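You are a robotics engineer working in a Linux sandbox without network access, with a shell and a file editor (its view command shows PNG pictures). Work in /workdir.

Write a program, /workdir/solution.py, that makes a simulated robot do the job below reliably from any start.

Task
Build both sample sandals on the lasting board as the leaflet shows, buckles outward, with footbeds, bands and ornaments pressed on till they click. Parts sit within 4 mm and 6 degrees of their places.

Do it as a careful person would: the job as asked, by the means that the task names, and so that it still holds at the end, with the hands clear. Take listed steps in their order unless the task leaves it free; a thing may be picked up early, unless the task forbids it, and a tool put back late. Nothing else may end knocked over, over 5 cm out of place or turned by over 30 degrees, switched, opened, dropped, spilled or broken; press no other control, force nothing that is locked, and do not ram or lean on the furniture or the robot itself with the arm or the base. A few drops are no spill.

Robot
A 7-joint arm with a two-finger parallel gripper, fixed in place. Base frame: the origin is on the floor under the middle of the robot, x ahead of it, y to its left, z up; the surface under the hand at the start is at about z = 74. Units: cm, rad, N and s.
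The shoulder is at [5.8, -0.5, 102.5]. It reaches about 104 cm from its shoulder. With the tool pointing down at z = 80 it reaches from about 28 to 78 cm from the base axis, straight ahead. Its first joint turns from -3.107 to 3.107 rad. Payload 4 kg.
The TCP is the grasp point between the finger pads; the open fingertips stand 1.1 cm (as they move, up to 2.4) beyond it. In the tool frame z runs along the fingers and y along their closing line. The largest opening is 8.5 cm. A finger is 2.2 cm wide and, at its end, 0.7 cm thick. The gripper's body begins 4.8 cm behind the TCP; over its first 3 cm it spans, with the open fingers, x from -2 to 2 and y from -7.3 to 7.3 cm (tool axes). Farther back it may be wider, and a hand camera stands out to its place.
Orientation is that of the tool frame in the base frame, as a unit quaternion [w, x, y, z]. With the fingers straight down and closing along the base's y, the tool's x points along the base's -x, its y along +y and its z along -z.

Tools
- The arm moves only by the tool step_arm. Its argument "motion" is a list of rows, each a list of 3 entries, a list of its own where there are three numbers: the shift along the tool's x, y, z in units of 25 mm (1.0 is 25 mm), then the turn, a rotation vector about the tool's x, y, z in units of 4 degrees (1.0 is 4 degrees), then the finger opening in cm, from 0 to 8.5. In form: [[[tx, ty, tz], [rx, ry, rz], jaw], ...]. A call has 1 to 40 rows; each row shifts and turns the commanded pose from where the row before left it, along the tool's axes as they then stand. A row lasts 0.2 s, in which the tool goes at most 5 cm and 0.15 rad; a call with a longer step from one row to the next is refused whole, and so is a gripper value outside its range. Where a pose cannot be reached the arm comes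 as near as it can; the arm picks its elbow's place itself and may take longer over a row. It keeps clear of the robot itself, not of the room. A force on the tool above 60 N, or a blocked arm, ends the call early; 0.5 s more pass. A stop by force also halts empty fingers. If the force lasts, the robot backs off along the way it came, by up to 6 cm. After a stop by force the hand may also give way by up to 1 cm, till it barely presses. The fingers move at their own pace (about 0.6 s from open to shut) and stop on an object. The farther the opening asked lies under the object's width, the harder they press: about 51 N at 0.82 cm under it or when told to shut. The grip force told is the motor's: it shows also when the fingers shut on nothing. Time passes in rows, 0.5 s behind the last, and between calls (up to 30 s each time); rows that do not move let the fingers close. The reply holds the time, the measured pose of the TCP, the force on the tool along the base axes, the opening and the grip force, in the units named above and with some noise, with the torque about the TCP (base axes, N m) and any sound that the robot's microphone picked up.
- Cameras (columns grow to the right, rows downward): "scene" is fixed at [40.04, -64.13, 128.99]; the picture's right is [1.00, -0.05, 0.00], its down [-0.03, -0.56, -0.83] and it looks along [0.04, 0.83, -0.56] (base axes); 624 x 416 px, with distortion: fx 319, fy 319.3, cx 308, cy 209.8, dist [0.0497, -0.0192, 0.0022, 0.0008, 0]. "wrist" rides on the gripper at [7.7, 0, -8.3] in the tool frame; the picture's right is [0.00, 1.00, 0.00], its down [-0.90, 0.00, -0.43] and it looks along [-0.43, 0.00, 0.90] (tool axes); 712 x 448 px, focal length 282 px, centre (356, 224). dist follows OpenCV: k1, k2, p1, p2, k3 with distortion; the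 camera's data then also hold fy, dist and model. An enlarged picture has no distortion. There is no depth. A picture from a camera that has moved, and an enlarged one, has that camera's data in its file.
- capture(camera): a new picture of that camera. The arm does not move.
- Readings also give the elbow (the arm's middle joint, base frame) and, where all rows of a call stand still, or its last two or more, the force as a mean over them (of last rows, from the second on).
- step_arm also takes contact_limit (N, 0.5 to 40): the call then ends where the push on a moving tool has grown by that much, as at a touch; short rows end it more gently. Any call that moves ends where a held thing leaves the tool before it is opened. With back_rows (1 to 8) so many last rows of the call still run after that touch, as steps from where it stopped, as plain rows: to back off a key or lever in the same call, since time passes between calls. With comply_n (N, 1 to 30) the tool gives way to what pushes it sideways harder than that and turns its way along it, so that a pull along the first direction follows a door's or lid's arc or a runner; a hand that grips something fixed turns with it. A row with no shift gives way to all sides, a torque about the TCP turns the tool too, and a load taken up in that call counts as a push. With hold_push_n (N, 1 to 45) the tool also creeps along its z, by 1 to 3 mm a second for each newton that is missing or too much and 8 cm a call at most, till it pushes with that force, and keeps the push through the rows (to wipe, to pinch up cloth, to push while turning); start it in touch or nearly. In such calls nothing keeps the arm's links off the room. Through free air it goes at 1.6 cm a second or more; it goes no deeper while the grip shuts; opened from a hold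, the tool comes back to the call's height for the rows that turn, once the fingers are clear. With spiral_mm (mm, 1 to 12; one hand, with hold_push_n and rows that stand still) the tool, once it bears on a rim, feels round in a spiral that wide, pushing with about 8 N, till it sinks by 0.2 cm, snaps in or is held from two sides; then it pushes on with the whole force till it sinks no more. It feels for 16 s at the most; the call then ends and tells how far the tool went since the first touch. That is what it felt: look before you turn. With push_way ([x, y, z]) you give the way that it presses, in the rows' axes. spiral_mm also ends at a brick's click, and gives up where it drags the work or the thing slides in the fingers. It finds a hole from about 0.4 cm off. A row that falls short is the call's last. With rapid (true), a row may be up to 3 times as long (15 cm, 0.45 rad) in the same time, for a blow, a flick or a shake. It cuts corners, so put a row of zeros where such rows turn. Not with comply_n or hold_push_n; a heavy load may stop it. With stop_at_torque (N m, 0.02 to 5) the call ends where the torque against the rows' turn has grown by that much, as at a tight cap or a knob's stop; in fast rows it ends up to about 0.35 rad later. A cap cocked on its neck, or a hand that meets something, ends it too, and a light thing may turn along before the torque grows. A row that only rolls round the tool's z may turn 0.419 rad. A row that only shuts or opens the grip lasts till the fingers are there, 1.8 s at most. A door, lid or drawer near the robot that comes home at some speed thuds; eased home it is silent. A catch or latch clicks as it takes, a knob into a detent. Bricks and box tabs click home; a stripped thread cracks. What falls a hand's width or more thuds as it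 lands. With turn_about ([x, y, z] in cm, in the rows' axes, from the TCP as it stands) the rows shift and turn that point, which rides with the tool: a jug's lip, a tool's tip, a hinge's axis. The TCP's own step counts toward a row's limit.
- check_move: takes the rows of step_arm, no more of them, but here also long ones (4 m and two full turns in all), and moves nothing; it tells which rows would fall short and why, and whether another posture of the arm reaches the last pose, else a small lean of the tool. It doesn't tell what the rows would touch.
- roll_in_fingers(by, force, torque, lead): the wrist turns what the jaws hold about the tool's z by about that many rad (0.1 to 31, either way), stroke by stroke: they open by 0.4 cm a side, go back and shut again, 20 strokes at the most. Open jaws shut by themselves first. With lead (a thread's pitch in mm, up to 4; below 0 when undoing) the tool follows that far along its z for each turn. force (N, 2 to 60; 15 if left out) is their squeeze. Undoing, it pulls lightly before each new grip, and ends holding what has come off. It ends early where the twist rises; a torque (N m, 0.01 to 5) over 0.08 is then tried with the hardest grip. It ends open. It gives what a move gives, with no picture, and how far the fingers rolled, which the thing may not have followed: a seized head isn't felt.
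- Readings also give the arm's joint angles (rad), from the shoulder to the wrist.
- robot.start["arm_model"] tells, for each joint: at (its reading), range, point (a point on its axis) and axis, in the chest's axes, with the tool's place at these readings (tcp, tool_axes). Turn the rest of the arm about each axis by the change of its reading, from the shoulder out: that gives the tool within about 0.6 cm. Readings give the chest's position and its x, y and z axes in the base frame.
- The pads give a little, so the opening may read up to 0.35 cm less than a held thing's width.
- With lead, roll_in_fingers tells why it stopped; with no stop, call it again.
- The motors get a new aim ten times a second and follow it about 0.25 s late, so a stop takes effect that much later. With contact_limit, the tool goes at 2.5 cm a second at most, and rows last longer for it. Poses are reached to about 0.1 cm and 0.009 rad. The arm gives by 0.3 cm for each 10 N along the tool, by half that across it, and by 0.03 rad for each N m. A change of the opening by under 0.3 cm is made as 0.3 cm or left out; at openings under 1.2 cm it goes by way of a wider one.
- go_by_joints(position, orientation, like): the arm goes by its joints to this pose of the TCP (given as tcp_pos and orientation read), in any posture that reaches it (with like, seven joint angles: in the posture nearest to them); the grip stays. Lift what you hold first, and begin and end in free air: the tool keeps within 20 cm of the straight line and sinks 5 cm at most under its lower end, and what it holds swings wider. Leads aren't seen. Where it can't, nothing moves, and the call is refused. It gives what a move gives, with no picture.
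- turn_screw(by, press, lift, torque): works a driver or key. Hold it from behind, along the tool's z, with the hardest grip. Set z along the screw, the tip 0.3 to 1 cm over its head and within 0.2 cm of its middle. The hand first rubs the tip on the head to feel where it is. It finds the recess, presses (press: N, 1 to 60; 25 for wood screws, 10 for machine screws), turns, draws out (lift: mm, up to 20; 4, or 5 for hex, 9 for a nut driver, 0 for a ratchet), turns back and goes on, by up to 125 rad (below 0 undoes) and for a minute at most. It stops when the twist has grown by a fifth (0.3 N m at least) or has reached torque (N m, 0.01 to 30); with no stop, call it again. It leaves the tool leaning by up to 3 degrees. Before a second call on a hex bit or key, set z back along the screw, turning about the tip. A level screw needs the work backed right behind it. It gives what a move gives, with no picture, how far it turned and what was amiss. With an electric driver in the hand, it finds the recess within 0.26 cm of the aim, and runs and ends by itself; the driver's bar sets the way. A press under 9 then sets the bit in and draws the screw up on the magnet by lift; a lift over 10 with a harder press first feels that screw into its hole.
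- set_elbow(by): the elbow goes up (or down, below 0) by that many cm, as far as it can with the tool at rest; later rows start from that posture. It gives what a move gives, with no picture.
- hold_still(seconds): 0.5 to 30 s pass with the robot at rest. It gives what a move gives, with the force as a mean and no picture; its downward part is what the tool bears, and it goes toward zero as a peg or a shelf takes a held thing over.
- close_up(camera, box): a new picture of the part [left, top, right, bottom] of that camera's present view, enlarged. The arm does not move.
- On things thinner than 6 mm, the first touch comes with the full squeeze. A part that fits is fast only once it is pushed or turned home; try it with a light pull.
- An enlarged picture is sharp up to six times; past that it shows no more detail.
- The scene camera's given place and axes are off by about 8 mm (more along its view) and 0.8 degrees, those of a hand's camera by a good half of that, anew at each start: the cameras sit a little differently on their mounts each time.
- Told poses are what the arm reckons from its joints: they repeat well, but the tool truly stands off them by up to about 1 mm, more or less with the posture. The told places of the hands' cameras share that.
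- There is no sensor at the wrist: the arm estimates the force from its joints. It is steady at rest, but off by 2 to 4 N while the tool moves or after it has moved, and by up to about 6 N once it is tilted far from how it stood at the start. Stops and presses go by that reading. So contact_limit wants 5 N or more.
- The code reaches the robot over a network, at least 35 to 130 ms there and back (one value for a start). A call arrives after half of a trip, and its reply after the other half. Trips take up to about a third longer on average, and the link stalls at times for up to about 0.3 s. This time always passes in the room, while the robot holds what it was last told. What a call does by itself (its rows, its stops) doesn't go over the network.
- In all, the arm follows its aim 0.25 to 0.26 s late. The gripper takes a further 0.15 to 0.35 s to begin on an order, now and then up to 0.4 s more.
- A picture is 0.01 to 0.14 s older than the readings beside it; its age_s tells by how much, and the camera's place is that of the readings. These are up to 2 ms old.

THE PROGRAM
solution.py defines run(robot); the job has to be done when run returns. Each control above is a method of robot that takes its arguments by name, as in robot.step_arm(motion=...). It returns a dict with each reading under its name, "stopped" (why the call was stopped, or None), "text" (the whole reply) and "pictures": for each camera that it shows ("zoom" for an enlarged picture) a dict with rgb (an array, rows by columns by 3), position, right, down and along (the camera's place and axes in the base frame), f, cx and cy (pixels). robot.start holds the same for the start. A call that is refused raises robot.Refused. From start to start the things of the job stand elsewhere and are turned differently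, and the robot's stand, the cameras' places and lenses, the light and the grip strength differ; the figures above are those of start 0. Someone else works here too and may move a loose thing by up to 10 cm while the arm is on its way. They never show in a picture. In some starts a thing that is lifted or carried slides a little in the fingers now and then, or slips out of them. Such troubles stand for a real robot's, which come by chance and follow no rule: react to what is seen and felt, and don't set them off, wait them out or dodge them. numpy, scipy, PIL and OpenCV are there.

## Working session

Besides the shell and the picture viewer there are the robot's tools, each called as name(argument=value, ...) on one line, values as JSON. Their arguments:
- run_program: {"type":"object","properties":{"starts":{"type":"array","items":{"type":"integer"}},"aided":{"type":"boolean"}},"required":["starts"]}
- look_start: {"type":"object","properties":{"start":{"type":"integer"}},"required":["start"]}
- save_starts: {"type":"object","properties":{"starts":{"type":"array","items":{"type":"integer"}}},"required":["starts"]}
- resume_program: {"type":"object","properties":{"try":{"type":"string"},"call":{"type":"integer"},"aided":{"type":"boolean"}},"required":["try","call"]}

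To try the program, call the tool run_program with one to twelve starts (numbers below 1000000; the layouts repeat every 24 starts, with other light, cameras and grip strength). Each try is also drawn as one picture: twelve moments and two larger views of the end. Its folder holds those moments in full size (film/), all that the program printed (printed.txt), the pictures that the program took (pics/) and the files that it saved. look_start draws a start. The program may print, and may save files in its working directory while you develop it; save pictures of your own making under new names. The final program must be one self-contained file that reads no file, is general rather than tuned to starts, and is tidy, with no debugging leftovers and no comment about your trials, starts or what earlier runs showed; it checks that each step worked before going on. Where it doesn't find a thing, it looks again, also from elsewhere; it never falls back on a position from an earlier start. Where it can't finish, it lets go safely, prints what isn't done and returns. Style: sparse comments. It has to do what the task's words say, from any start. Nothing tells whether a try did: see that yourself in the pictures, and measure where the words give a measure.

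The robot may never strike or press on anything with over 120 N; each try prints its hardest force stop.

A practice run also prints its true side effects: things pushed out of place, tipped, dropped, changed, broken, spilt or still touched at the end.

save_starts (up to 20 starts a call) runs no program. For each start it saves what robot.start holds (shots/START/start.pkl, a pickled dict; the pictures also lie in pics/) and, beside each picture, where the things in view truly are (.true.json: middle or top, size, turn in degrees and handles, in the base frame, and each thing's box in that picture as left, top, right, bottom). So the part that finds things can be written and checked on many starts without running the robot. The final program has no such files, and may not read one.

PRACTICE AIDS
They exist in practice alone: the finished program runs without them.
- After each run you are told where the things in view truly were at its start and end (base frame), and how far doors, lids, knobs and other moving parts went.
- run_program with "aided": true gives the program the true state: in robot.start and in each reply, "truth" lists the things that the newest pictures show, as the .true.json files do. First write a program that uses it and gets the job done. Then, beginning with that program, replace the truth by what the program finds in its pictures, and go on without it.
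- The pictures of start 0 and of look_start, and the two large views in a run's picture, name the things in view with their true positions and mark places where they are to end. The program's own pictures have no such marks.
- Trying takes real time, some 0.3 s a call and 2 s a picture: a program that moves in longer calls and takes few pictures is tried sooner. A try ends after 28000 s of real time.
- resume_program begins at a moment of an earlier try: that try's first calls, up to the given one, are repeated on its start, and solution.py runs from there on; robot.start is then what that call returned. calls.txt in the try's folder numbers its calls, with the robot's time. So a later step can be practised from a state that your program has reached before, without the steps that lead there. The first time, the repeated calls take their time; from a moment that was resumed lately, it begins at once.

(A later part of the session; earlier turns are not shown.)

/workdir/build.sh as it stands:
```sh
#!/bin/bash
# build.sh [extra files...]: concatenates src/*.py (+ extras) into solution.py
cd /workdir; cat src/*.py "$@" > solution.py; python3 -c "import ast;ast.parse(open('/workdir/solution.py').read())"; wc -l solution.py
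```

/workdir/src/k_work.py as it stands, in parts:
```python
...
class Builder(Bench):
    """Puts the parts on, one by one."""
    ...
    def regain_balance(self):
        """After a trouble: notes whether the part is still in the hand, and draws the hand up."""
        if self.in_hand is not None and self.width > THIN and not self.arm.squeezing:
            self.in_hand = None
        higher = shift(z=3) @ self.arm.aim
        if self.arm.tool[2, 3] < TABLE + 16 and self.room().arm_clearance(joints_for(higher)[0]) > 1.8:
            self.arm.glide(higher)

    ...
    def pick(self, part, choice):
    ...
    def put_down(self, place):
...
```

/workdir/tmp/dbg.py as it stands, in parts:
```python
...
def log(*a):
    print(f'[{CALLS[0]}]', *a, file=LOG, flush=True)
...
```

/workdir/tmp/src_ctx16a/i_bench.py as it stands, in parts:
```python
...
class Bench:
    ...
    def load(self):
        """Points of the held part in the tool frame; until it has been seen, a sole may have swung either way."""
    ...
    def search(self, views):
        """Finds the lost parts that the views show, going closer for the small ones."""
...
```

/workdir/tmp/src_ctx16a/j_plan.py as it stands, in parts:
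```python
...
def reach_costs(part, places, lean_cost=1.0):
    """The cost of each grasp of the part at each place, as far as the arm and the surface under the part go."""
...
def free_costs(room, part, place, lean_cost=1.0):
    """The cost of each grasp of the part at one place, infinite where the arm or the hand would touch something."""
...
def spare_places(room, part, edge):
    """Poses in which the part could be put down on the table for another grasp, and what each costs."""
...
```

```bash
cd /workdir && ls runs/078_start640 runs/078_start640/film && ls runs/078_start640/pics | head -5 && head -30 runs/078_start640/log.txt | cut -c1-170 && grep -c "step_arm" runs/078_start640/log.txt && grep "pick\|shove\|drag\|put down" runs/078_start640/log.txt | head; git status 2>/dev/null | head -3; grep -n "15.0 if" src/k_work.py
```

```text
runs/078_start640:
calls.txt
cks.pkl
film
film.png
log.txt
pics
printed.txt
solution.py
state.pkl

runs/078_start640/film:
00_0s.png
01_71s.png
02_136s.png
03_245s.png
04_380s.png
05_583s.png
06_860s.png
07_1059s.png
08_1303s.png
09_1625s.png
10_2033s.png
11_2477s.png
1000_zoom.json
1000_zoom.png
1002_zoom.json
1002_zoom.png
1004_zoom.json
[702]     hold_still 0 {'seconds': 0.5} [62.57, 4.12, 82.96] F [-1.9, -0.2, 0.8] gap 4.03 0.1  mean force: [-1.9, -0.31, 0.74]
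[705]     step_arm 3  [62.57, 4.12, 82.97] F [-1.9, -0.3, 0.9] gap 8.49 0.0  mean force: [-1.92, -0.3, 0.79] joints allow a turn about the tool's z of: [0.873, -5.585]
[705]     swing [0.42, 1.22, 0.05, 0.79, 0.6, 1.7, -2.32] -> [0.25, 0.7, 0.0, 0.79, 0.17, 1.69, -1.81] [62.6, 9.3, 106.6]
[707] view 0
[707]     swing [0.26, 0.7, 0.02, 0.8, 0.16, 1.69, -1.8] -> [0.8, 0.86, 0.0, 0.31, 0.56, 1.93, -1.37] [59.3, 32.8, 115.4]
[709] view 1
[709] board [0.04 0.04 0.00 | 0.0 0.0 0.1] 0.76
[709]     swing [0.81, 0.86, 0.07, 0.3, 0.5, 1.92, -1.36] -> [0.11, 0.81, 0.0, 1.03, 0.17, 1.37, -1.98] [65.1, 1.4, 92.6]
[711] view 2
[711] identify left toe band (63.57,-3.76,74.00 y-153.5 t0.0) 0.99
[711] peaks
[711] peaks ([60.3, 41.5], 1.0) ([56.9, 41.3], 1.0) ([67.1, 42.3], 1.0) ([68.1, 42.5], 1.0) ([51.9, 23.8], 0.49) ([65.4, 37.3], 0.47)
[711]     swing [0.12, 0.81, 0.03, 1.02, 0.14, 1.37, -1.96] -> [0.81, 0.95, 0.0, 0.82, 0.17, 1.34, -1.37] [55.5, 44.3, 90.4]
[713] view 3
[713]     swing [0.8, 0.95, -0.02, 0.81, 0.19, 1.35, -1.37] -> [1.1, 0.98, 0.0, 1.04, 0.56, 1.22, -1.85] [48.1, 48.7, 85.8]
[715] view 4
[715]     swing [1.11, 0.98, 0.03, 1.03, 0.54, 1.22, -1.83] -> [0.61, 1.04, 0.0, 0.65, -0.0, 1.46, -1.92] [61.5, 38.5, 89.2]
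[717] view 5
[717]     swing [0.6, 1.04, 0.0, 0.64, -0.01, 1.46, -1.91] -> [0.96, 0.86, 0.0, 0.69, 0.52, 1.55, -1.49] [55.7, 44.3, 103.7]
[719] view 6
[719] fallen (np.float64(-0.06), np.float64(0.42), np.float64(0.54)) (np.float64(0.01), np.float64(0.33), np.float64(0.51)) (np.float64(-0.49), np.float64(0.26), np.float
[719] study left flower [60.63, 41.35, 75.0] [713, 715, 717, 719] (63.17,39.11,76.38 y-171.1 t93.5) 0.42
[719] CHECKPOINT study
[719]     swing [0.98, 0.86, 0.05, 0.68, 0.48, 1.54, -1.47] -> [0.85, 0.88, 0.0, 0.97, 0.18, 1.27, -1.42] [52.2, 44.2, 90.4]
[721] view 7
[721]     swing [0.85, 0.88, 0.01, 0.97, 0.17, 1.27, -1.42] -> [0.57, 1.11, 0.0, 0.45, -0.17, 1.63, -1.37] [60.2, 41.3, 91.4]
[723] view 8
[723]     swing [0.56, 1.1, -0.04, 0.46, -0.13, 1.61, -1.37] -> [1.09, 1.22, 0.0, 0.49, 0.5, 1.6, -1.9] [49.9, 51.6, 85.8]
[725] view 9
[725]     swing [1.09, 1.23, 0.04, 0.47, 0.47, 1.6, -1.89] -> [0.97, 0.85, 0.0, 0.71, 0.52, 1.54, -1.5] [55.2, 44.2, 103.7]
5
85:        final = free_costs(room, part, self.seat(part), 15.0 if part.kind == 'flower' else 2.0)[part.twins].min(0)
```

View /workdir/runs/078_start640/film.png

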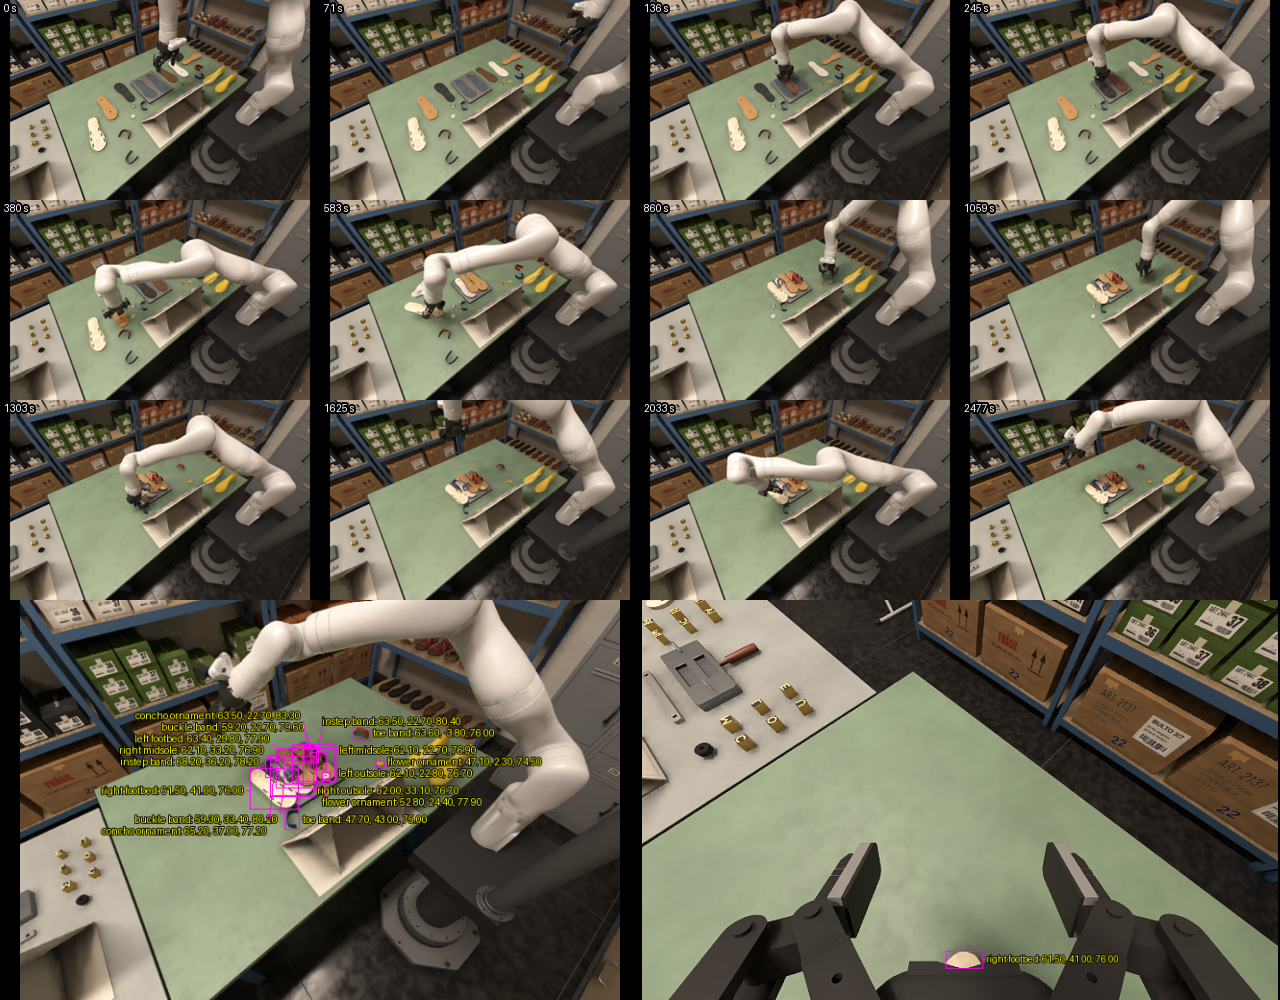

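```bash
cd /workdir && cat > tmp/edge.py <<'E'

_add = Builder.add
def _add_on_edge(self, part):
    if part.kind == 'flower':
        try:
            room = self.room(part)
            here = free_costs(room, part, part.pose)
            places, extra = spare_places(room, part, self.edge)
            extra = extra + 100 * (np.abs(places[:, 2, 2]) > 0.1)
            total = reach_costs(part, places)[:, part.twins].min(1) + here + extra[:, None]
            for k in np.argsort(total.min(1))[:60]:
                there = free_costs(room, part, places[k])
                cost = there[part.twins].min(0) + here
                if np.isfinite(cost).any():
                    first = cost.argmin(); log('STAGE on edge')
                    self.pick(part, first); self.put_down(places[k] @ part.symmetries[there[part.twins[:, first]].argmin()])
                    break
        except Trouble as t:
            log('STAGE trouble', t); part.pose, part.upset = None, True; self.regain_balance()
    return _add(self, part)
Builder.add = _add_on_edge
E
./build.sh tmp/dbg.py tmp/edge.py
```

```text
2520 solution.py
```

run_program(starts=[643,645,647,649])

```text
start 643: the program ran to its end; ended at 1241 s after 682 calls; force stops 0; side effects: none; picture: runs/079_start643/film.png
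truly, at the start (base frame, cm): left outsole middle [64.9, 5.7, 75.1], turned 97.0 degrees; left midsole middle [63.9, 51.6, 74.5], turned 90.0 degrees; right outsole middle [65.3, 40.4, 75.1], turned 83.0 degrees; right midsole middle [62.5, -5.5, 74.5], turned 89.0 degrees; left footbed middle [64.0, -15.0, 74.5], turned 89.0 degrees; toe band middle [47.8, 3.5, 76.0], turned 102.0 degrees; flower ornament middle [45.6, 30.5, 74.5], turned -170.0 degrees; buckle band middle [43.8, 54.4, 75.0], turned 103.0 degrees; instep band middle [50.1, -24.9, 75.1], turned 144.0 degrees; concho ornament middle [45.2, 13.6, 74.5], turned 31.0 degrees; right footbed middle [60.1, 68.2, 74.5], turned 35.0 degrees; toe band middle [47.2, 39.6, 75.0], turned -109.0 degrees; flower ornament middle [35.6, -3.6, 74.5], turned 32.0 degrees; buckle band middle [48.8, -6.0, 75.0], turned 93.0 degrees; instep band middle [35.4, 65.4, 75.1], turned -132.0 degrees; concho ornament middle [31.4, 51.6, 74.5], turned 60.0 degrees
truly, at the end (base frame, cm): left outsole middle [62.0, 17.9, 76.7], turned 90.0 degrees; left midsole middle [61.9, 17.8, 76.9], turned 90.0 degrees; right outsole middle [62.5, 28.3, 77.0], turned 89.0 degrees; right midsole middle [62.5, 28.4, 77.2], turned 89.0 degrees; left footbed middle [62.0, 17.9, 78.0], turned 90.0 degrees; toe band middle [55.3, 18.1, 79.8], turned 90.0 degrees; flower ornament middle [55.3, 18.1, 81.8], turned -45.0 degrees; buckle band middle [59.2, 17.7, 80.1], turned 90.0 degrees; instep band middle [63.2, 17.7, 80.8], turned 90.0 degrees; concho ornament middle [63.2, 17.7, 83.8], turned 65.0 degrees; right footbed middle [62.5, 28.3, 78.3], turned 89.0 degrees; toe band middle [55.9, 28.1, 80.0], turned 89.0 degrees; flower ornament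 middle [55.8, 28.0, 82.0], turned -1.0 degrees; buckle band middle [59.7, 28.4, 80.3], turned 89.0 degrees; instep band middle [63.7, 28.3, 81.2], turned 89.0 degrees; concho ornament middle [63.6, 28.1, 84.1], turned 33.0 degrees
right toe band: something lies where it was to be put down
All parts are on, but these were not seen to sit right: right instep band, right buckle band, right toe band, right concho, right flower.

start 645: the program ran to its end; ended at 1140 s after 616 calls; force stops 0; side effects: none; picture: runs/079_start645/film.png
truly, at the start (base frame, cm): left outsole middle [73.8, -0.4, 75.1], turned 93.0 degrees; left midsole middle [71.8, 50.1, 74.5], turned 90.0 degrees; right outsole middle [73.0, 35.5, 75.1], turned 88.0 degrees; right midsole middle [72.1, -10.4, 74.5], turned 90.0 degrees; left footbed middle [80.5, -27.3, 74.5], turned -107.0 degrees; toe band middle [57.9, 1.8, 75.0], turned -70.0 degrees; flower ornament middle [55.3, 22.6, 74.5], turned 79.0 degrees; buckle band middle [48.4, 57.9, 75.0], turned 124.0 degrees; instep band middle [58.6, -25.4, 75.1], turned 119.0 degrees; concho ornament middle [55.4, 8.9, 74.5], turned 77.0 degrees; right footbed middle [73.2, 61.8, 74.5], turned -96.0 degrees; toe band middle [57.2, 37.4, 75.0], turned 69.0 degrees; flower ornament middle [55.7, 15.7, 74.5], turned 118.0 degrees; buckle band middle [52.9, -8.1, 75.0], turned -156.0 degrees; instep band middle [47.9, 48.8, 75.1], turned -50.0 degrees; concho ornament middle [55.5, 30.1, 74.5], turned 86.0 degrees
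truly, at the end (base frame, cm): left outsole middle [72.2, 12.8, 76.7], turned 90.0 degrees; left midsole middle [72.2, 12.8, 76.9], turned 90.0 degrees; right outsole middle [72.1, 23.2, 76.7], turned 90.0 degrees; right midsole middle [72.1, 23.2, 76.9], turned 90.0 degrees; left footbed middle [72.2, 12.8, 78.0], turned 90.0 degrees; toe band middle [65.5, 13.0, 79.8], turned 90.0 degrees; flower ornament middle [65.5, 13.0, 81.8], turned -135.0 degrees; buckle band middle [69.4, 12.6, 80.1], turned 90.0 degrees; instep band middle [73.3, 12.6, 80.8], turned 90.0 degrees; concho ornament middle [73.3, 12.6, 83.8], turned 52.0 degrees; right footbed middle [72.1, 23.2, 78.0], turned 90.0 degrees; toe band middle [65.5, 22.9, 79.8], turned -90.0 degrees; flower ornament middle [65.5, 22.9, 81.8], turned -135.0 degrees; buckle band middle [69.4, 23.3, 80.1], turned 90.0 degrees; instep band middle [73.3, 23.3, 80.8], turned 90.0 degrees; concho ornament middle [73.3, 23.3, 83.8], turned 41.0 degrees
left footbed: the arm stopped in row 5: the held thing left the tool; the commanded pose is now the measured one
right toe band: the arm stopped on its way: the held thing left the tool; the commanded pose is now the measured one
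Both sandals are built.

start 647: the program ran to its end; ended at 1361 s after 2229 calls; force stops 0; side effects: none; picture: runs/079_start647/film.png
truly, at the start (base frame, cm): left outsole middle [63.0, 0.5, 75.1], turned 92.0 degrees; left midsole middle [69.1, 45.9, 74.5], turned 98.0 degrees; right outsole middle [64.2, 34.5, 75.1], turned 88.0 degrees; right midsole middle [64.6, -9.2, 74.5], turned 91.0 degrees; left footbed middle [57.0, -27.9, 74.5], turned -10.0 degrees; toe band middle [45.7, -8.4, 75.0], turned 136.0 degrees; flower ornament middle [46.0, -0.3, 74.5], turned 44.0 degrees; buckle band middle [27.1, 47.0, 75.0], turned -5.0 degrees; instep band middle [47.1, -17.9, 75.1], turned -9.0 degrees; concho ornament middle [45.3, 5.9, 74.5], turned 113.0 degrees; right footbed middle [62.1, 64.3, 74.5], turned 14.0 degrees; toe band middle [38.9, 45.1, 75.0], turned -180.0 degrees; flower ornament middle [45.5, 17.0, 74.5], turned 113.0 degrees; buckle band middle [29.2, -8.2, 75.0], turned -136.0 degrees; instep band middle [46.8, 42.8, 75.1], turned 175.0 degrees; concho ornament middle [45.5, 29.7, 74.5], turned 81.0 degrees
truly, at the end (base frame, cm): left outsole middle [62.2, 12.7, 76.7], turned 90.0 degrees; left midsole middle [62.2, 12.6, 76.9], turned 90.0 degrees; right outsole middle [62.2, 23.2, 76.7], turned 90.0 degrees; right midsole middle [62.2, 23.3, 76.9], turned 90.0 degrees; left footbed middle [62.2, 12.7, 78.0], turned 90.0 degrees; toe band middle [55.5, 12.9, 79.8], turned 90.0 degrees; flower ornament middle [55.5, 12.9, 81.8], turned 45.0 degrees; buckle band middle [59.4, 12.5, 80.1], turned 90.0 degrees; instep band middle [63.3, 12.5, 80.8], turned 90.0 degrees; concho ornament middle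 [63.3, 12.5, 83.8], turned 83.0 degrees; right footbed middle [62.2, 23.2, 78.0], turned 90.0 degrees; toe band middle [55.5, 23.0, 79.8], turned -89.0 degrees; flower ornament middle [55.5, 23.0, 81.8], turned -179.0 degrees; buckle band middle [59.4, 23.4, 80.1], turned 90.0 degrees; instep band middle [63.3, 23.4, 80.8], turned 90.0 degrees; concho ornament middle [63.3, 23.4, 83.8], turned 36.0 degrees
left midsole: the arm stopped on its way: the held thing left the tool; the commanded pose is now the measured one
left footbed: the arm stopped on its way: the held thing left the tool; the commanded pose is now the measured one
left instep band: the arm stopped on its way: the held thing left the tool; the commanded pose is now the measured one
left instep band: the arm stopped on its way: the held thing left the tool; the commanded pose is now the measured one
left instep band: the arm stopped in row 5: the held thing left the tool; the commanded pose is now the measured one
Both sandals are built.

start 649: the program ran to its end; ended at 1115 s after 584 calls; force stops 0; side effects: none; picture: runs/079_start649/film.png
truly, at the start (base frame, cm): left outsole middle [68.3, -4.7, 75.1], turned 91.0 degrees; left midsole middle [70.6, 40.9, 74.5], turned -96.0 degrees; right outsole middle [70.0, 30.0, 75.1], turned 92.0 degrees; right midsole middle [66.8, -16.8, 74.5], turned 85.0 degrees; left footbed middle [71.2, -31.2, 74.5], turned 103.0 degrees; toe band middle [53.2, -3.9, 76.0], turned 121.0 degrees; flower ornament middle [39.5, 41.1, 74.5], turned -6.0 degrees; buckle band middle [51.2, 60.5, 75.0], turned -168.0 degrees; instep band middle [69.9, -38.0, 75.2], turned -172.0 degrees; concho ornament middle [41.5, -14.4, 74.5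], turned 82.0 degrees; right footbed middle [75.6, 60.5, 74.5], turned 99.0 degrees; toe band middle [51.7, 45.7, 75.0], turned 84.0 degrees; flower ornament middle [50.0, 23.0, 74.5], turned 124.0 degrees; buckle band middle [48.5, -12.9, 75.0], turned -40.0 degrees; instep band middle [39.7, 52.0, 75.1], turned 145.0 degrees; concho ornament middle [53.6, 33.1, 74.5], turned 84.0 degrees
truly, at the end (base frame, cm): left outsole middle [67.1, 7.9, 76.7], turned 90.0 degrees; left midsole middle [67.2, 7.9, 76.9], turned 90.0 degrees; right outsole middle [67.1, 18.2, 76.7], turned 90.0 degrees; right midsole middle [67.1, 18.2, 76.9], turned 90.0 degrees; left footbed middle [67.1, 7.9, 78.0], turned 90.0 degrees; toe band middle [60.5, 8.1, 79.8], turned -90.0 degrees; flower ornament middle [60.5, 8.1, 81.8], turned -45.0 degrees; buckle band middle [64.4, 7.7, 80.1], turned 90.0 degrees; instep band middle [68.3, 7.7, 80.8], turned 90.0 degrees; concho ornament middle [68.3, 7.7, 83.8], turned 156.0 degrees; right footbed middle [67.1, 18.2, 78.0], turned 90.0 degrees; toe band middle [60.5, 18.0, 79.8], turned 90.0 degrees; flower ornament middle [60.5, 18.0, 81.8], turned -135.0 degrees; buckle band middle [64.4, 18.3, 80.1], turned 90.0 degrees; instep band middle [68.3, 18.3, 80.8], turned 90.0 degrees; concho ornament middle [68.3, 18.3, 83.8], turned 53.0 degrees
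right instep band: the arm stopped in row 5: the held thing left the tool; the commanded pose is now the measured one
left flower: the arm stopped on its way: the held thing left the tool; the commanded pose is now the measured one
Both sandals are built.
```

```bash
cd /workdir && grep -v "swing\|step_arm" runs/079_start643/log.txt | grep "advance\|base\|felt\|lowered\|check\|sight\|board\|TROUBLE\|STAGE" | awk '/advance right outsole/{f=1} f' | grep -v "sight" | cut -c1-130 | head -120
```

```text
[105] advance right outsole (65.22,40.50,74.00 y83.3 t0.0) direct 1.26 here 0.6 final 0.48
[117] base (62.05,23.17,73.96 y90.2 t0.0) [-0.02 -0.06 0.04 | 0.0 -0.0 0.0] 1.0
[140] advance left midsole (63.96,51.71,74.00 y90.0 t0.0) direct 1.32 here 0.61 final 0.13
[152] base (62.03,23.10,74.00 y90.2 t0.0) [0.05 0.03 0.00 | -0.0 -0.0 -0.0] 0.98
[159] advance right midsole (62.56,-5.41,74.00 y88.8 t0.0) direct 0.26 here 0.13 final 0.13
[171] base (62.08,23.14,74.00 y90.1 t0.0) [-0.10 0.01 -0.04 | -0.0 0.0 0.1] 0.98
[178] advance left footbed (64.08,-14.86,74.00 y89.5 t0.0) direct 0.26 here 0.13 final 0.13
[190] base (61.90,17.91,76.35 y90.0 t0.3) [0.08 -0.10 0.04 | -0.0 -0.0 -0.1] 0.91
[200] lowered [-0.01  0.01  0.18]
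[203] advance right footbed (60.07,68.37,74.00 y35.8 t0.0) direct inf here inf final 0.13
[216] advance right footbed (54.40,48.62,74.00 y84.6 t0.0) direct 0.33 here 0.16 final 0.13
[228] base (61.95,28.36,76.38 y90.2 t0.3) [0.01 0.08 0.03 | 0.0 -0.0 0.0] 0.83
[238] lowered [ 0.03 -0.02  0.17]
[241] advance left instep band (48.53,-27.36,75.10 y-35.4 t90.0) direct 2.16 here 0.0 final 0.0
[251] base (61.91,17.79,77.41 y90.1 t0.4) [0.16 0.00 0.06 | -0.0 -0.0 -0.0] 0.85
[264] advance right instep band (37.53,63.52,75.10 y48.0 t90.0) direct inf here 0.08 final 0.0
[281] advance right instep band (57.32,44.55,75.10 y-165.0 t90.0) direct 2.16 here 0.0 final 0.0
[292] base (61.97,28.40,77.41 y90.0 t0.3) [0.04 -0.06 0.16 | 0.0 -0.1 -0.0] 0.81
[319] advance left buckle band (41.62,53.98,75.00 y-77.4 t90.0) direct inf here 0.0 final 0.0
[333] advance left buckle band (46.15,54.00,75.00 y90.0 t90.0) direct 2.44 here 0.0 final 0.0
[346] base (62.05,17.79,77.47 y90.0 t0.4) [0.04 -0.06 0.03 | -0.0 -0.0 -0.2] 0.72
[356] advance right buckle band (46.66,-6.06,75.00 y93.2 t90.0) direct 2.95 here 0.0 final 0.0
[368] base (62.09,28.33,77.57 y90.0 t0.3) [0.28 0.07 0.08 | 0.0 0.0 0.0] 0.81
[378] lowered [0.02 0.1  0.1 ]
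[381] advance left toe band (47.84,3.60,74.00 y102.5 t0.0) direct 0.0 here 0.0 final 0.0
[391] base (62.11,17.73,77.50 y89.9 t0.4) [-0.20 0.26 -0.01 | -0.0 0.0 -0.0] 0.95
[401] advance right toe band (49.05,39.02,75.00 y71.1 t90.0) direct inf here 0.0 final 0.0
[414] TROUBLE something lies where it was to be put down
[420] board [0.07 -0.07 0.00 | -0.0 0.0 0.0] 1.0
[424] advance right toe band (50.87,38.40,75.00 y30.2 t90.0) direct 2.16 here 0.0 final 0.0
[435] base (62.48,28.39,77.65 y90.0 t0.3) [-0.05 -0.09 0.05 | 0.0 0.0 -0.0] 0.64
[435] base (62.48,28.39,77.65 y90.0 t0.3) [-0.07 -0.09 0.06 | 0.0 0.0 -0.0] 0.64
[435] base (62.48,28.39,77.65 y90.0 t0.3) [0.01 -0.09 0.07 | 0.0 0.1 -0.0] 0.68
[445] advance left concho (45.29,13.67,74.00 y100.1 t0.0) direct 0.0 here 0.0 final 0.0
[455] base (63.17,17.77,77.90 y-90.2 t0.2) [0.03 0.01 -0.03 | 0.0 0.0 0.1] 0.94
[465] felt [-0.1   0.01 -0.07]
[468] advance right concho (31.33,51.67,74.00 y100.5 t0.0) direct 0.0 here 0.0 final 0.0
[479] base (63.70,28.43,78.10 y-90.5 t0.3) [0.11 0.00 0.02 | 0.0 0.0 -0.3] 0.9
[484] lowered [0.03 0.03 0.11]
[487] STAGE on edge
[501] advance left flower (48.00,38.00,74.00 y-150.0 t0.0) direct 0.28 here 0.0 final 0.25
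[510] base (55.38,18.12,77.89 y90.0 t0.3) [-0.01 0.09 0.00 | 0.0 -0.0 0.0] 0.94
[521] STAGE on edge
[540] board [0.11 -0.10 0.00 | 0.0 -0.0 0.0] 1.0
[550] advance right flower (60.28,-7.47,75.17 y-25.9 t78.4) direct 9.51 here 0.94 final 0.0
[565] advance right flower (60.00,-8.00,74.00 y165.0 t0.0) direct 0.0 here 0.0 final 0.0
[575] base (55.70,28.21,78.12 y-90.3 t0.1) [-0.17 -0.04 -0.03 | -0.0 0.0 0.5] 0.88
[585] felt [-0.17 -0.11 -0.18]
[591] check left footbed [-0.09 0.10 0.10 | -0.2 0.4 -0.1] 0.98
[591] check right footbed [0.51 0.14 0.38 | 0.1 0.2 -0.2] 0.85
[591] check left instep band [0.08 -0.22 0.12 | 0.1 0.1 0.3] 0.88
[591] check right instep band [0.38 -0.03 0.34 | 0.1 -0.3 179.5] 0.88
[591] check left buckle band [0.06 -0.07 0.09 | -0.0 -0.0 -0.2] 0.82
[591] check right buckle band [0.44 0.03 0.36 | 0.1 -0.2 -0.1] 0.78
[591] check left toe band [0.05 -0.10 0.13 | 0.3 0.3 -179.6] 0.84
[591] check right toe band [0.47 0.09 0.34 | -0.0 -0.3 179.8] 0.89
[591] check left concho [0.09 -0.12 0.12 | 0.0 0.2 -135.2] 0.78
[591] check right concho [0.36 -0.15 0.35 | 0.3 0.2 -15.5] 0.87
[591] check left flower [0.07 -0.14 0.12 | 0.2 -0.1 -45.1] 0.96
[591] check right flower [0.43 -0.05 0.33 | 0.1 -0.5 135.8] 0.85
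[593] check right footbed [0.49 0.11 0.36 | 0.0 0.2 -0.0] 0.69
[593] check right instep band [0.36 -0.04 0.35 | 0.1 -0.3 179.8] 0.81
[593] check right buckle band [0.45 0.03 0.35 | 0.0 -0.3 -0.6] 0.85
[593] check right toe band [0.46 0.07 0.33 | -0.1 -0.3 179.8] 0.88
[593] check right concho [0.34 -0.15 0.35 | 0.3 0.2 -15.5] 0.93
[593] check right flower [0.42 -0.08 0.33 | 0.1 -0.5 135.6] 0.97
[595] check right footbed [0.63 0.08 0.38 | 0.0 0.2 -0.0] 0.79
[595] check right instep band [0.41 -0.01 0.35 | 0.3 -0.3 179.8] 0.87
[595] check right buckle band [0.46 0.02 0.34 | 0.1 -0.1 -0.3] 0.83
[595] check right toe band [0.50 0.16 0.35 | -0.0 -0.3 179.3] 0.84
[595] check right concho [0.42 -0.19 0.35 | 0.3 0.2 -15.4] 0.93
[595] check right flower [0.47 -0.04 0.33 | 0.1 -0.5 135.6] 0.85
[597] check right footbed [0.50 0.11 0.36 | 0.0 0.2 0.0] 0.6
[597] check right instep band [0.37 -0.04 0.35 | 0.2 -0.3 179.6] 0.74
[597] check right buckle band [0.45 0.04 0.36 | -0.0 -0.2 -0.6] 0.81
[597] check right toe band [0.46 0.07 0.33 | -0.1 -0.3 179.9] 0.87
[597] check right concho [0.34 -0.15 0.35 | 0.3 0.2 -15.5] 0.94
[597] check right flower [0.43 -0.08 0.33 | 0.1 -0.5 135.7] 0.96
[599] board [0.11 -0.07 0.00 | 0.0 0.0 0.0] 1.0
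[631] check left footbed [-0.08 0.11 0.10 | -0.2 0.4 -0.1] 0.94
[631] check right footbed [0.38 0.14 0.01 | 0.1 0.0 -0.3] 0.59
[631] check left instep band [0.05 -0.21 0.11 | 0.1 0.2 -0.2] 0.86
[631] check right instep band [0.39 -0.29 -0.00 | -0.1 -0.3 179.8] 0.8
[631] check left buckle band [0.04 -0.08 0.09 | -0.0 -0.0 -0.1] 0.82
[631] check right buckle band [0.38 0.04 0.00 | -0.0 -0.2 1.1] 0.75
[631] check left toe band [0.04 -0.11 0.13 | 0.3 0.3 -179.6] 0.86
[631] check right toe band [0.24 0.18 -0.04 | 0.3 0.3 -177.7] 0.55
[631] check left concho [0.07 -0.13 0.12 | 0.0 0.2 -135.2] 0.76
[631] check right concho [0.38 -0.12 0.01 | 0.4 -0.0 -15.1] 0.88
[631] check left flower [0.05 -0.14 0.12 | 0.2 -0.1 -45.1] 0.96
[631] check right flower [0.21 0.11 -0.04 | -0.1 -0.6 135.7] 0.59
[633] check right footbed [0.39 0.15 0.00 | 0.0 -0.0 -0.1] 0.62
[633] check right instep band [0.34 -0.27 -0.00 | -0.1 0.3 -179.8] 0.76
[633] check right buckle band [0.39 -0.11 -0.00 | 0.0 -0.3 1.0] 0.74
[633] check right concho [0.35 -0.09 0.01 | 0.3 -0.0 -15.0] 0.84
[635] check right footbed [0.39 -0.00 -0.01 | 0.0 -0.0 -1.3] 0.55
[635] check right instep band [0.40 -0.37 0.00 | 0.0 0.4 -179.2] 0.62
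[635] check right buckle band [0.38 0.01 0.00 | 0.0 -0.3 1.5] 0.7
[635] check right concho [0.44 -0.22 0.02 | 0.3 -0.0 -14.9] 0.85
[637] check right footbed [0.40 0.15 -0.00 | 0.0 -0.0 -0.2] 0.61
[637] check right instep band [0.34 -0.29 -0.00 | -0.1 0.3 -179.8] 0.69
[637] check right buckle band [0.31 0.17 0.01 | -0.0 -0.2 1.2] 0.66
[637] check right concho [0.35 -0.09 0.01 | 0.3 -0.0 -15.0] 0.87
[639] board [0.13 -0.07 0.00 | 0.0 -0.0 0.1] 0.98
[671] check left footbed [-0.08 0.11 0.10 | -0.2 0.4 -0.1] 0.98
[671] check right footbed [0.45 0.10 0.01 | 0.1 0.0 -0.4] 0.58
[671] check left instep band [0.07 -0.22 0.12 | 0.1 0.1 0.3] 0.86
[671] check right instep band [-0.43 -0.03 0.00 | 0.1 0.3 -179.3] 0.29
[671] check left buckle band [0.06 -0.08 0.08 | -0.0 -0.0 -0.2] 0.81
[671] check right buckle band [-0.64 0.04 0.00 | 0.0 -0.4 0.8] 0.44
[671] check left toe band [0.05 -0.10 0.13 | 0.3 0.3 -179.7] 0.84
[671] check right toe band [-0.61 -0.07 -0.03 | 0.4 0.3 -179.0] 0.36
[671] check left concho [0.08 -0.13 0.12 | 0.0 0.2 -135.2] 0.83
[671] check right concho [-0.57 0.14 0.01 | 0.3 -0.0 -14.3] 0.36
[671] check left flower [0.06 -0.13 0.12 | 0.2 -0.1 -45.1] 0.95
[671] check right flower [-0.56 -0.14 -0.04 | -0.2 -0.6 136.7] 0.29
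[673] check right footbed [0.41 0.12 -0.00 | 0.0 -0.0 -0.4] 0.6
[673] check right instep band [-0.39 0.10 0.01 | 0.0 0.3 -179.0] 0.28
[673] check right buckle band [-0.47 -0.11 -0.00 | 0.0 -0.4 0.9] 0.32
[673] check right toe band [-0.68 -0.45 -0.04 | 0.4 0.3 -179.1] 0.36
```

```bash
cd /workdir && f() { awk -F'[][]' -v a=$1 -v b=$2 '$2>=a && $2<=b' runs/079_start643/log.txt | grep -v swing | sed 's/joints allow a turn.*z of: \[[^]]*\]//; s/stopped in row.*as was asked.*/STOP/; s/mean force.*//' | cut -c1-140; }; f 281 319; echo ...; f 368 381; echo ...; f 599 629
```

```text
[281]     step_arm 4  [57.64, 43.29, 82.85] F [-0.5, -1.8, -0.7] gap 6.08 0.1  
[281] CHECKPOINT right instep band
[281] advance right instep band (57.32,44.55,75.10 y-165.0 t90.0) direct 2.16 here 0.0 final 0.0
[281] pick [1.46 0.   3.11] width 4.7 lean 40.0
[282]     step_arm 3  [57.66, 43.3, 82.87] F [-0.8, -1.3, -0.5] gap 6.08 0.1  
[284] view 54
[284] sight (57.32,44.55,75.10 y-165.0 t90.0) (57.39,44.59,75.10 y-165.3 t90.0) 0.99
[285]     step_arm 1  [58.16, 41.59, 82.17] F [-2.3, -0.2, -0.6] gap 6.08 0.0  
[286]     step_arm 14 {'contact_limit': 6} [58.2, 41.61, 76.56] F [-1.3, -0.6, 1.0] gap 6.08 0.0  
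[287]     step_arm 3  [58.22, 41.57, 76.55] F [-1.3, 0.1, 1.0] gap 4.68 39.4  
[288]     step_arm 5  [58.18, 41.58, 83.17] F [-0.5, 1.2, 0.0] gap 4.68 39.1  
[288] hover [-4.7  0.  -0. ]
[292] view 55
[292] in hand 2 [0.37 -0.04 0.26 | -0.1 -0.7 -0.2] 0.99
[292] base (61.97,28.40,77.41 y90.0 t0.3) [0.04 -0.06 0.16 | 0.0 -0.1 -0.0] 0.81
[292] slots [0.08 -0.01 0.00 | 0.0 0.0 -0.0] 0.82
[293]     step_arm 2  [61.86, 28.55, 85.14] F [0.2, -0.3, -1.3] gap 4.68 38.8  
[294]     step_arm 7 {'contact_limit': 6} [61.87, 28.59, 82.62] F [-0.6, -0.4, -0.1] gap 4.68 39.0  
[295]     step_arm 2  [61.87, 28.59, 82.67] F [-0.8, -0.6, -0.1] gap 4.68 38.4  
[296]     step_arm 9 {'contact_limit': 6} [61.87, 28.61, 81.56] F [-0.4, -0.2, 3.4] gap 4.68 38.6  
[296] touched [-0.03  0.03  0.01]
[297]     step_arm 4  [61.91, 28.62, 81.54] F [-2.8, -1.8, 11.3] gap 4.68 39.1  
[298]     step_arm 3  [61.91, 28.61, 81.53] F [-3.2, -1.4, 16.5] gap 4.68 38.9  
[299]     step_arm 4  [61.97, 28.6, 81.31] F [-4.3, -2.5, 21.0] gap 4.68 39.2  
[300]     step_arm 3  [61.98, 28.6, 81.23] F [-3.6, -2.2, 23.0] gap 4.68 39.2  
[301]     step_arm 2  [61.91, 28.57, 81.29] F [1.2, -0.5, 0.6] gap 4.68 38.8  
[301] pressed [ 0.01 -0.01 -0.26]
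[302] view 56
[302] in hand 0 [-0.19 0.00 -0.23 | 0.1 -0.1 0.1] 0.98
[302] unclicked 0.06 0.04
[303]     step_arm 3  [61.91, 28.57, 81.29] F [0.2, -0.7, -1.2] gap 6.16 0.0  
[304]     step_arm 4  [61.94, 28.65, 87.8] F [-0.3, 0.7, -2.9] gap 6.16 0.1  
[305] view 57
[305] inspect [0.00 0.02 0.01 | -0.2 0.0 179.8] 0.98
[305] miss 0.03 0.02 False
[305] CHECKPOINT right instep band
[306]     step_arm 3  [61.94, 28.66, 87.77] F [-0.3, 0.6, -2.9] gap 0.88 0.0  
[309]     step_arm 2  [63.31, 28.56, 87.38] F [-0.7, -0.7, 0.0] gap 0.88 0.1  
[310]     step_arm 14 {'contact_limit': 6} [63.35, 28.59, 85.79] F [-1.0, -0.1, 1.9] gap 0.88 0.5 STOP
[311]     step_arm 4  [63.33, 28.59, 85.76] F [-0.4, 0.0, 8.2] gap 0.88 0.0  
[312]     step_arm 4  [63.4, 28.62, 85.74] F [-2.3, -1.1, 15.9] gap 0.88 0.0  
[313]     step_arm 4  [63.48, 28.67, 85.71] F [-3.1, -2.5, 24.1] gap 0.88 0.8  
[314]     step_arm 4  [63.48, 28.61, 85.65] F [-5.8, -4.1, 29.3] gap 0.48 14.8   heard: snap
[315]     step_arm 3  [63.49, 28.6, 85.66] F [-1.0, -0.8, 1.7] gap 0.48 14.5  
[316]     step_arm 4  [63.49, 28.6, 90.98] F [0.1, 0.1, -1.5] gap 0.28 0.1 stopped in row 4: the held thing left the tool; the commanded pos
[317]     step_arm 1  [63.47, 28.58, 92.15] F [0.2, 0.1, -1.4] gap 0.84 0.0  
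[318]     step_arm 3  [63.48, 28.58, 92.15] F [0.1, 0.2, -1.2] gap 8.52 0.1  
[319] view 58
[319] inspect [0.04 -0.02 0.00 | -0.1 0.1 179.7] 0.62
[319] inspect [0.04 -0.07 0.00 | -0.1 -0.3 179.5] 0.86
[319] miss 0.11 0.01 True
[319] CHECKPOINT right instep band
[319] advance left buckle band (41.62,53.98,75.00 y-77.4 t90.0) direct inf here 0.0 final 0.0
[319] pick [1.24 0.   1.59] width 5.77 lean 4.0
...
[368] view 65
[368] in hand 12 [-0.01 -0.01 -0.02 | 0.4 0.0 0.2] 0.87
[368] buckle 0.92 0.29
[368] base (62.09,28.33,77.57 y90.0 t0.3) [0.28 0.07 0.08 | 0.0 0.0 0.0] 0.81
[368] slots [0.12 -0.01 0.00 | 0.0 -0.0 0.0] 0.91
[369]     step_arm 3  [58.34, 28.62, 84.67] F [-0.1, -0.7, -2.4] gap 5.76 37.1  
[370]     step_arm 7 {'contact_limit': 6} [58.27, 28.56, 82.15] F [0.5, 0.1, -0.3] gap 5.76 37.3  
[371]     step_arm 2  [58.27, 28.55, 82.14] F [0.4, -0.2, -0.2] gap 5.76 37.2  
[372]     step_arm 9 {'contact_limit': 6} [58.21, 28.55, 81.31] F [-1.0, -0.3, 0.8] gap 5.76 37.2 STOP
[373]     step_arm 4 {'contact_limit': 6} [58.21, 28.55, 81.3] F [-1.0, -0.4, -0.1] gap 5.76 37.1 STOP
[373] touched [-0.09 -0.02  0.24]
[374]     step_arm 4  [58.24, 28.59, 81.2] F [-3.7, -2.7, 10.1] gap 5.76 37.2  
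[375]     step_arm 4  [58.24, 28.58, 81.17] F [-3.7, -2.3, 15.4] gap 5.76 37.9  
[376]     step_arm 4  [58.26, 28.6, 81.09] F [-6.8, -5.3, 24.7] gap 5.76 37.7   heard: snap
[377]     step_arm 2  [58.33, 28.7, 81.18] F [-0.3, -0.9, 1.5] gap 5.76 37.5  
[377] pressed [0.03 0.13 0.12]
[378]     step_arm 3  [58.32, 28.67, 81.16] F [-1.6, -1.2, 5.2] gap 5.76 37.7  
[378] lowered [0.02 0.1  0.1 ]
[379]     step_arm 3  [58.32, 28.66, 81.16] F [0.5, -0.6, -0.5] gap 7.24 0.0  
[380]     step_arm 4  [58.23, 28.67, 87.26] F [0.2, 0.0, -2.4] gap 7.24 0.0  
[381] view 66
[381] inspect [-0.04 -0.03 0.00 | 0.0 -0.4 -0.1] 0.81
[381] miss 0.08 0.01 True
[381] CHECKPOINT right buckle band
[381] advance left toe band (47.84,3.60,74.00 y102.5 t0.0) direct 0.0 here 0.0 final 0.0
[381] pick [0.   0.   2.83] width 6.08 lean 2.0
...
[599] view 110
[599] board [0.11 -0.07 0.00 | 0.0 0.0 0.0] 1.0
[601] view 111
[601] sight (62.51,28.41,77.70 y90.2 t0.2) (62.57,28.45,77.70 y89.7 t0.2) 0.87
[602]     step_arm 3  [58.8, 24.53, 96.65] F [0.8, -0.4, -0.6] gap 0.72 0.1  
[604]     step_arm 2  [70.05, 28.44, 82.56] F [-0.5, 0.9, -0.6] gap 0.72 0.0  
[605]     step_arm 14 {'contact_limit': 6} [70.11, 28.48, 81.52] F [-0.1, 0.0, 3.0] gap 0.72 0.2 STOP
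[606]     step_arm 6 {'contact_limit': 6} [70.1, 28.48, 81.49] F [-1.6, 0.1, 2.3] gap 0.72 0.3 STOP
[607]     step_arm 1  [70.11, 28.39, 81.54] F [1.9, 0.4, 2.9] gap 0.72 0.2  
[608]     step_arm 2  [69.94, 28.35, 81.53] F [3.0, 0.1, 2.8] gap 0.72 0.0  
[609]     step_arm 3  [70.05, 28.66, 81.42] F [-3.1, -2.1, 3.8] gap 0.72 0.1  
[610]     step_arm 3  [70.37, 28.53, 81.45] F [-2.2, 0.7, 3.2] gap 0.76 0.8  
[611]     step_arm 3  [70.21, 28.23, 81.55] F [1.5, 1.5, 2.9] gap 0.76 1.4  
[612]     step_arm 3  [69.91, 28.31, 81.49] F [2.2, -0.7, 1.3] gap 0.72 0.0  
[613]     step_arm 2  [69.95, 28.4, 81.44] F [-2.1, -1.2, 2.5] gap 0.72 0.0  
[614]     step_arm 4  [70.03, 28.42, 87.77] F [0.5, 0.0, -1.3] gap 0.72 0.1  
[615]     step_arm 3  [70.03, 28.43, 87.76] F [0.5, 0.1, -1.2] gap 0.72 0.1  
[618]     step_arm 2  [51.66, 28.52, 82.72] F [0.5, 0.1, 2.0] gap 0.72 0.2  
[619]     step_arm 14 {'contact_limit': 6} [51.66, 28.51, 81.24] F [-1.6, -0.3, 1.3] gap 0.72 0.1 STOP
[620]     step_arm 4 {'contact_limit': 6} [51.69, 28.54, 81.24] F [-0.7, -0.6, 1.3] gap 0.72 0.0 STOP
[621]     step_arm 1  [51.69, 28.53, 81.23] F [-1.2, -0.1, 3.7] gap 0.72 0.0  
[622]     step_arm 2  [51.59, 28.5, 81.24] F [1.7, 0.2, 2.3] gap 0.72 0.0  
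[623]     step_arm 3  [51.62, 28.87, 81.22] F [-3.6, -2.4, 4.4] gap 0.76 0.0  
[624]     step_arm 3  [51.92, 28.65, 81.24] F [-3.7, -0.1, 5.2] gap 0.72 0.3  
[625]     step_arm 3  [51.84, 28.32, 81.23] F [1.0, 2.5, 3.6] gap 0.76 0.9  
[626]     step_arm 3  [51.62, 28.39, 81.24] F [2.2, -1.0, 3.3] gap 0.72 0.1  
[627]     step_arm 2  [51.65, 28.48, 81.23] F [-2.8, -1.6, 5.2] gap 0.72 0.0  
[628]     step_arm 4  [51.7, 28.49, 87.57] F [-0.3, -0.2, -2.1] gap 0.72 0.0  
[629]     step_arm 3  [51.7, 28.51, 87.55] F [-0.4, -0.2, -2.0] gap 8.48 0.0  
```

```bash
cd /workdir && cat > tmp/o4.py <<'E'
import glob,re,numpy as np
for d in sorted(glob.glob('runs/077_start*'))+['runs/079_start643']:
    L=open(d+'/log.txt').read().split('\n')
    k=[i for i,l in enumerate(L) if 'check left footbed' in l][0]
    S=[(l,[float(x) for x in re.search(r'\[(-?[\d.]+, -?[\d.]+, -?[\d.]+)\] F',l)[1].split(',')]) for l in L[k:] if 'step_arm' in l]
    out=[]
    for i,(l,p) in enumerate(S):
        if 'step_arm 14' in l:
            j=i
            while 'contact_limit' in S[j+1][0]: j+=1
            out.append((round(S[j][1][0]),round(S[i-1][1][2]-1.5,2),S[j+1][1][2],S[j+7][1][2]))
    print(d[5:],out)
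E
python3 tmp/o4.py; cat start0/pics/000_scene.true.json 2>/dev/null | head -c 600; python3 - <<'E'
import json,glob
f=sorted(glob.glob('/workdir/shots/*/pics/*scene.true.json'))[0]
for t in json.load(open(f)) if isinstance(json.load(open(f)),list) else json.load(open(f)).values(): print(str(t)[:260])
E
```

```text
077_start630 [(75, 80.94, 80.93, 80.9), (56, 81.02, 80.96, 80.97), (75, 81.09, 81.03, 81.01), (56, 81.1, 80.98, 80.98)]
077_start631 [(74, 80.85, 80.93, 80.92), (56, 81.03, 80.98, 80.95), (75, 81.01, 81.01, 81.0), (56, 80.99, 80.97, 80.98)]
077_start632 [(75, 80.9, 80.92, 80.93), (56, 81.07, 80.98, 80.98), (75, 81.11, 81.08, 81.06), (56, 80.98, 80.97, 80.96)]
077_start633 [(74, 80.86, 80.93, 80.92), (56, 81.04, 80.97, 80.99), (76, 81.05, 80.97, 80.99), (56, 81.02, 80.97, 80.96)]
077_start634 [(75, 80.96, 80.87, 80.88), (56, 80.98, 80.96, 80.95), (76, 81.03, 80.98, 80.98), (56, 81.04, 80.93, 80.93)]
077_start635 [(74, 80.91, 80.98, 80.98), (56, 81.03, 81.04, 81.03), (76, 80.92, 81.11, 81.1), (56, 81.06, 81.04, 81.05)]
077_start636 [(69, 81.02, 80.86, 80.87), (51, 80.98, 80.93, 80.94), (69, 81.04, 80.87, 80.86), (51, 81.05, 80.93, 80.91)]
077_start637 [(74, 80.87, 80.9, 80.89), (56, 80.95, 80.96, 80.95), (74, 80.84, 80.92, 80.92), (56, 81.04, 80.97, 80.96)]
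077_start638 [(75, 80.96, 81.04, 81.03), (56, 81.1, 81.05, 81.07), (76, 80.95, 81.1, 81.1), (56, 81.14, 81.05, 81.06)]
077_start639 [(75, 80.92, 80.95, 80.92), (56, 80.97, 80.98, 80.97), (75, 81.04, 81.07, 81.02), (56, 80.94, 80.99, 80.99)]
077_start640 [(70, 81.04, 80.91, 80.94), (51, 81.07, 80.99, 80.98), (70, 81.1, 81.01, 81.02), (51, 81.06, 80.97, 80.96)]
077_start641 [(75, 80.9, 80.91, 80.92), (56, 80.99, 80.97, 80.99), (75, 81.07, 81.04, 81.06), (56, 81.0, 80.97, 80.97)]
079_start643 [(70, 81.06, 81.54, 81.44), (52, 81.22, 81.23, 81.23), (70, 80.79, 81.46, 81.44), (52, 80.91, 81.24, 81.22)]
0.0
[{'name': 'left outsole', 'centre': [63.0, 10.5, 75.1], 'size': [7.5, 21.8, 2.2], 'yaw': 92.0, 'tilt': 0, 'foot_top_z': [74.0, 76.2], 'box': [335, 208, 411, 225]}, {'name': 'left midsole', 'centre': [72.7, 58.9, 74.5], 'size': [7.5, 21.8, 1.0], 'yaw': 88.0, 't
```

```bash
cd /workdir && ls runs/079_start643/pics | tail -30 | tr '\n' ' '; grep -n "def hand_boxes" -A22 src/c_view.py; grep -n "def fingertip" -A5 src/*.py
```

```text
651_zoom.json 651_zoom.png 653_zoom.json 653_zoom.png 655_zoom.json 655_zoom.png 657_zoom.json 657_zoom.png 659_zoom.json 659_zoom.png 690_zoom.json 690_zoom.png 692_zoom.json 692_zoom.png 694_zoom.json 694_zoom.png 697_zoom.json 697_zoom.png 699_zoom.json 699_zoom.png 701_zoom.json 701_zoom.png 731_zoom.json 731_zoom.png 734_zoom.json 734_zoom.png 736_zoom.json 736_zoom.png 738_zoom.json 738_zoom.png 10:def hand_boxes(gap):
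11-    """Middles and half sizes of fingers, links and palm, in the tool frame."""
12-    tip, boxes = fingertip(gap), [[0, 0, -8.7, 2.0, 3.8, 3.4], [0, 0, -8.3, 1.3, 5.9 + gap / 6, 2.7]]
13-    for side in (-1, 1):
14-        boxes += [[0, side * (gap / 2 + 0.37), tip - 0.7, 1.1, 0.37, 0.7],
15-                  [0, side * (gap / 2 + 0.67), tip - 2.7, 1.1, 0.67, 1.3],
16-                  [0, side * (gap / 2 + 1.5), tip - 5.6, 2.0, 1.6, 1.7]]
17-    return np.array(boxes)
18-
19-
20-def behind_hand(eye, points, gap):
21-    rays = points - eye + 1e-9
22-    hidden = np.zeros(points.shape[:-1], bool)
23-    for box in hand_boxes(gap):
24-        a, b = ((box[:3] + s * (box[3:] + 0.15) - eye) / rays for s in (-1, 1))
25-        enter, leave = np.minimum(a, b).max(-1), np.maximum(a, b).min(-1)
26-        hidden |= (enter < leave) & (leave > 0) & (enter < 1)
27-    return hidden
28-
29-
30-def told_camera(picture):
31-    u, _, vt = np.linalg.svd(np.column_stack([picture['right'], picture['down'], picture['along']]))
32-    return pose(u @ vt, picture['position'])
src/c_view.py:5:def fingertip(gap):
src/c_view.py-6-    """How far the fingertips stand beyond the TCP."""
src/c_view.py-7-    return np.sqrt(5.7 ** 2 - (gap / 2 - 0.54) ** 2) - 3.23
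src/c_view.py-8-
src/c_view.py-9-
src/c_view.py-10-def hand_boxes(gap):
--
src/j_plan.py:119:def fingertip_poses(point, yaws):
src/j_plan.py-120-    """Tool poses, upright ones first, that set the nearly shut fingertips on a point of a level surface."""
src/j_plan.py-121-    lean, yaw = grid(np.radians(sorted(range(-42, 61, 3), key=abs)), yaws).T
src/j_plan.py-122-    R = pointing_down(yaw, lean)
src/j_plan.py-123-    tools = pose(R, point + 1.1 * np.sign(lean)[:, None] * R[..., 0] - fingertip(PRESS_GAP) * R[..., 2])
src/j_plan.py-124-    return tools[joints_for(tools)[1] > 0]
```

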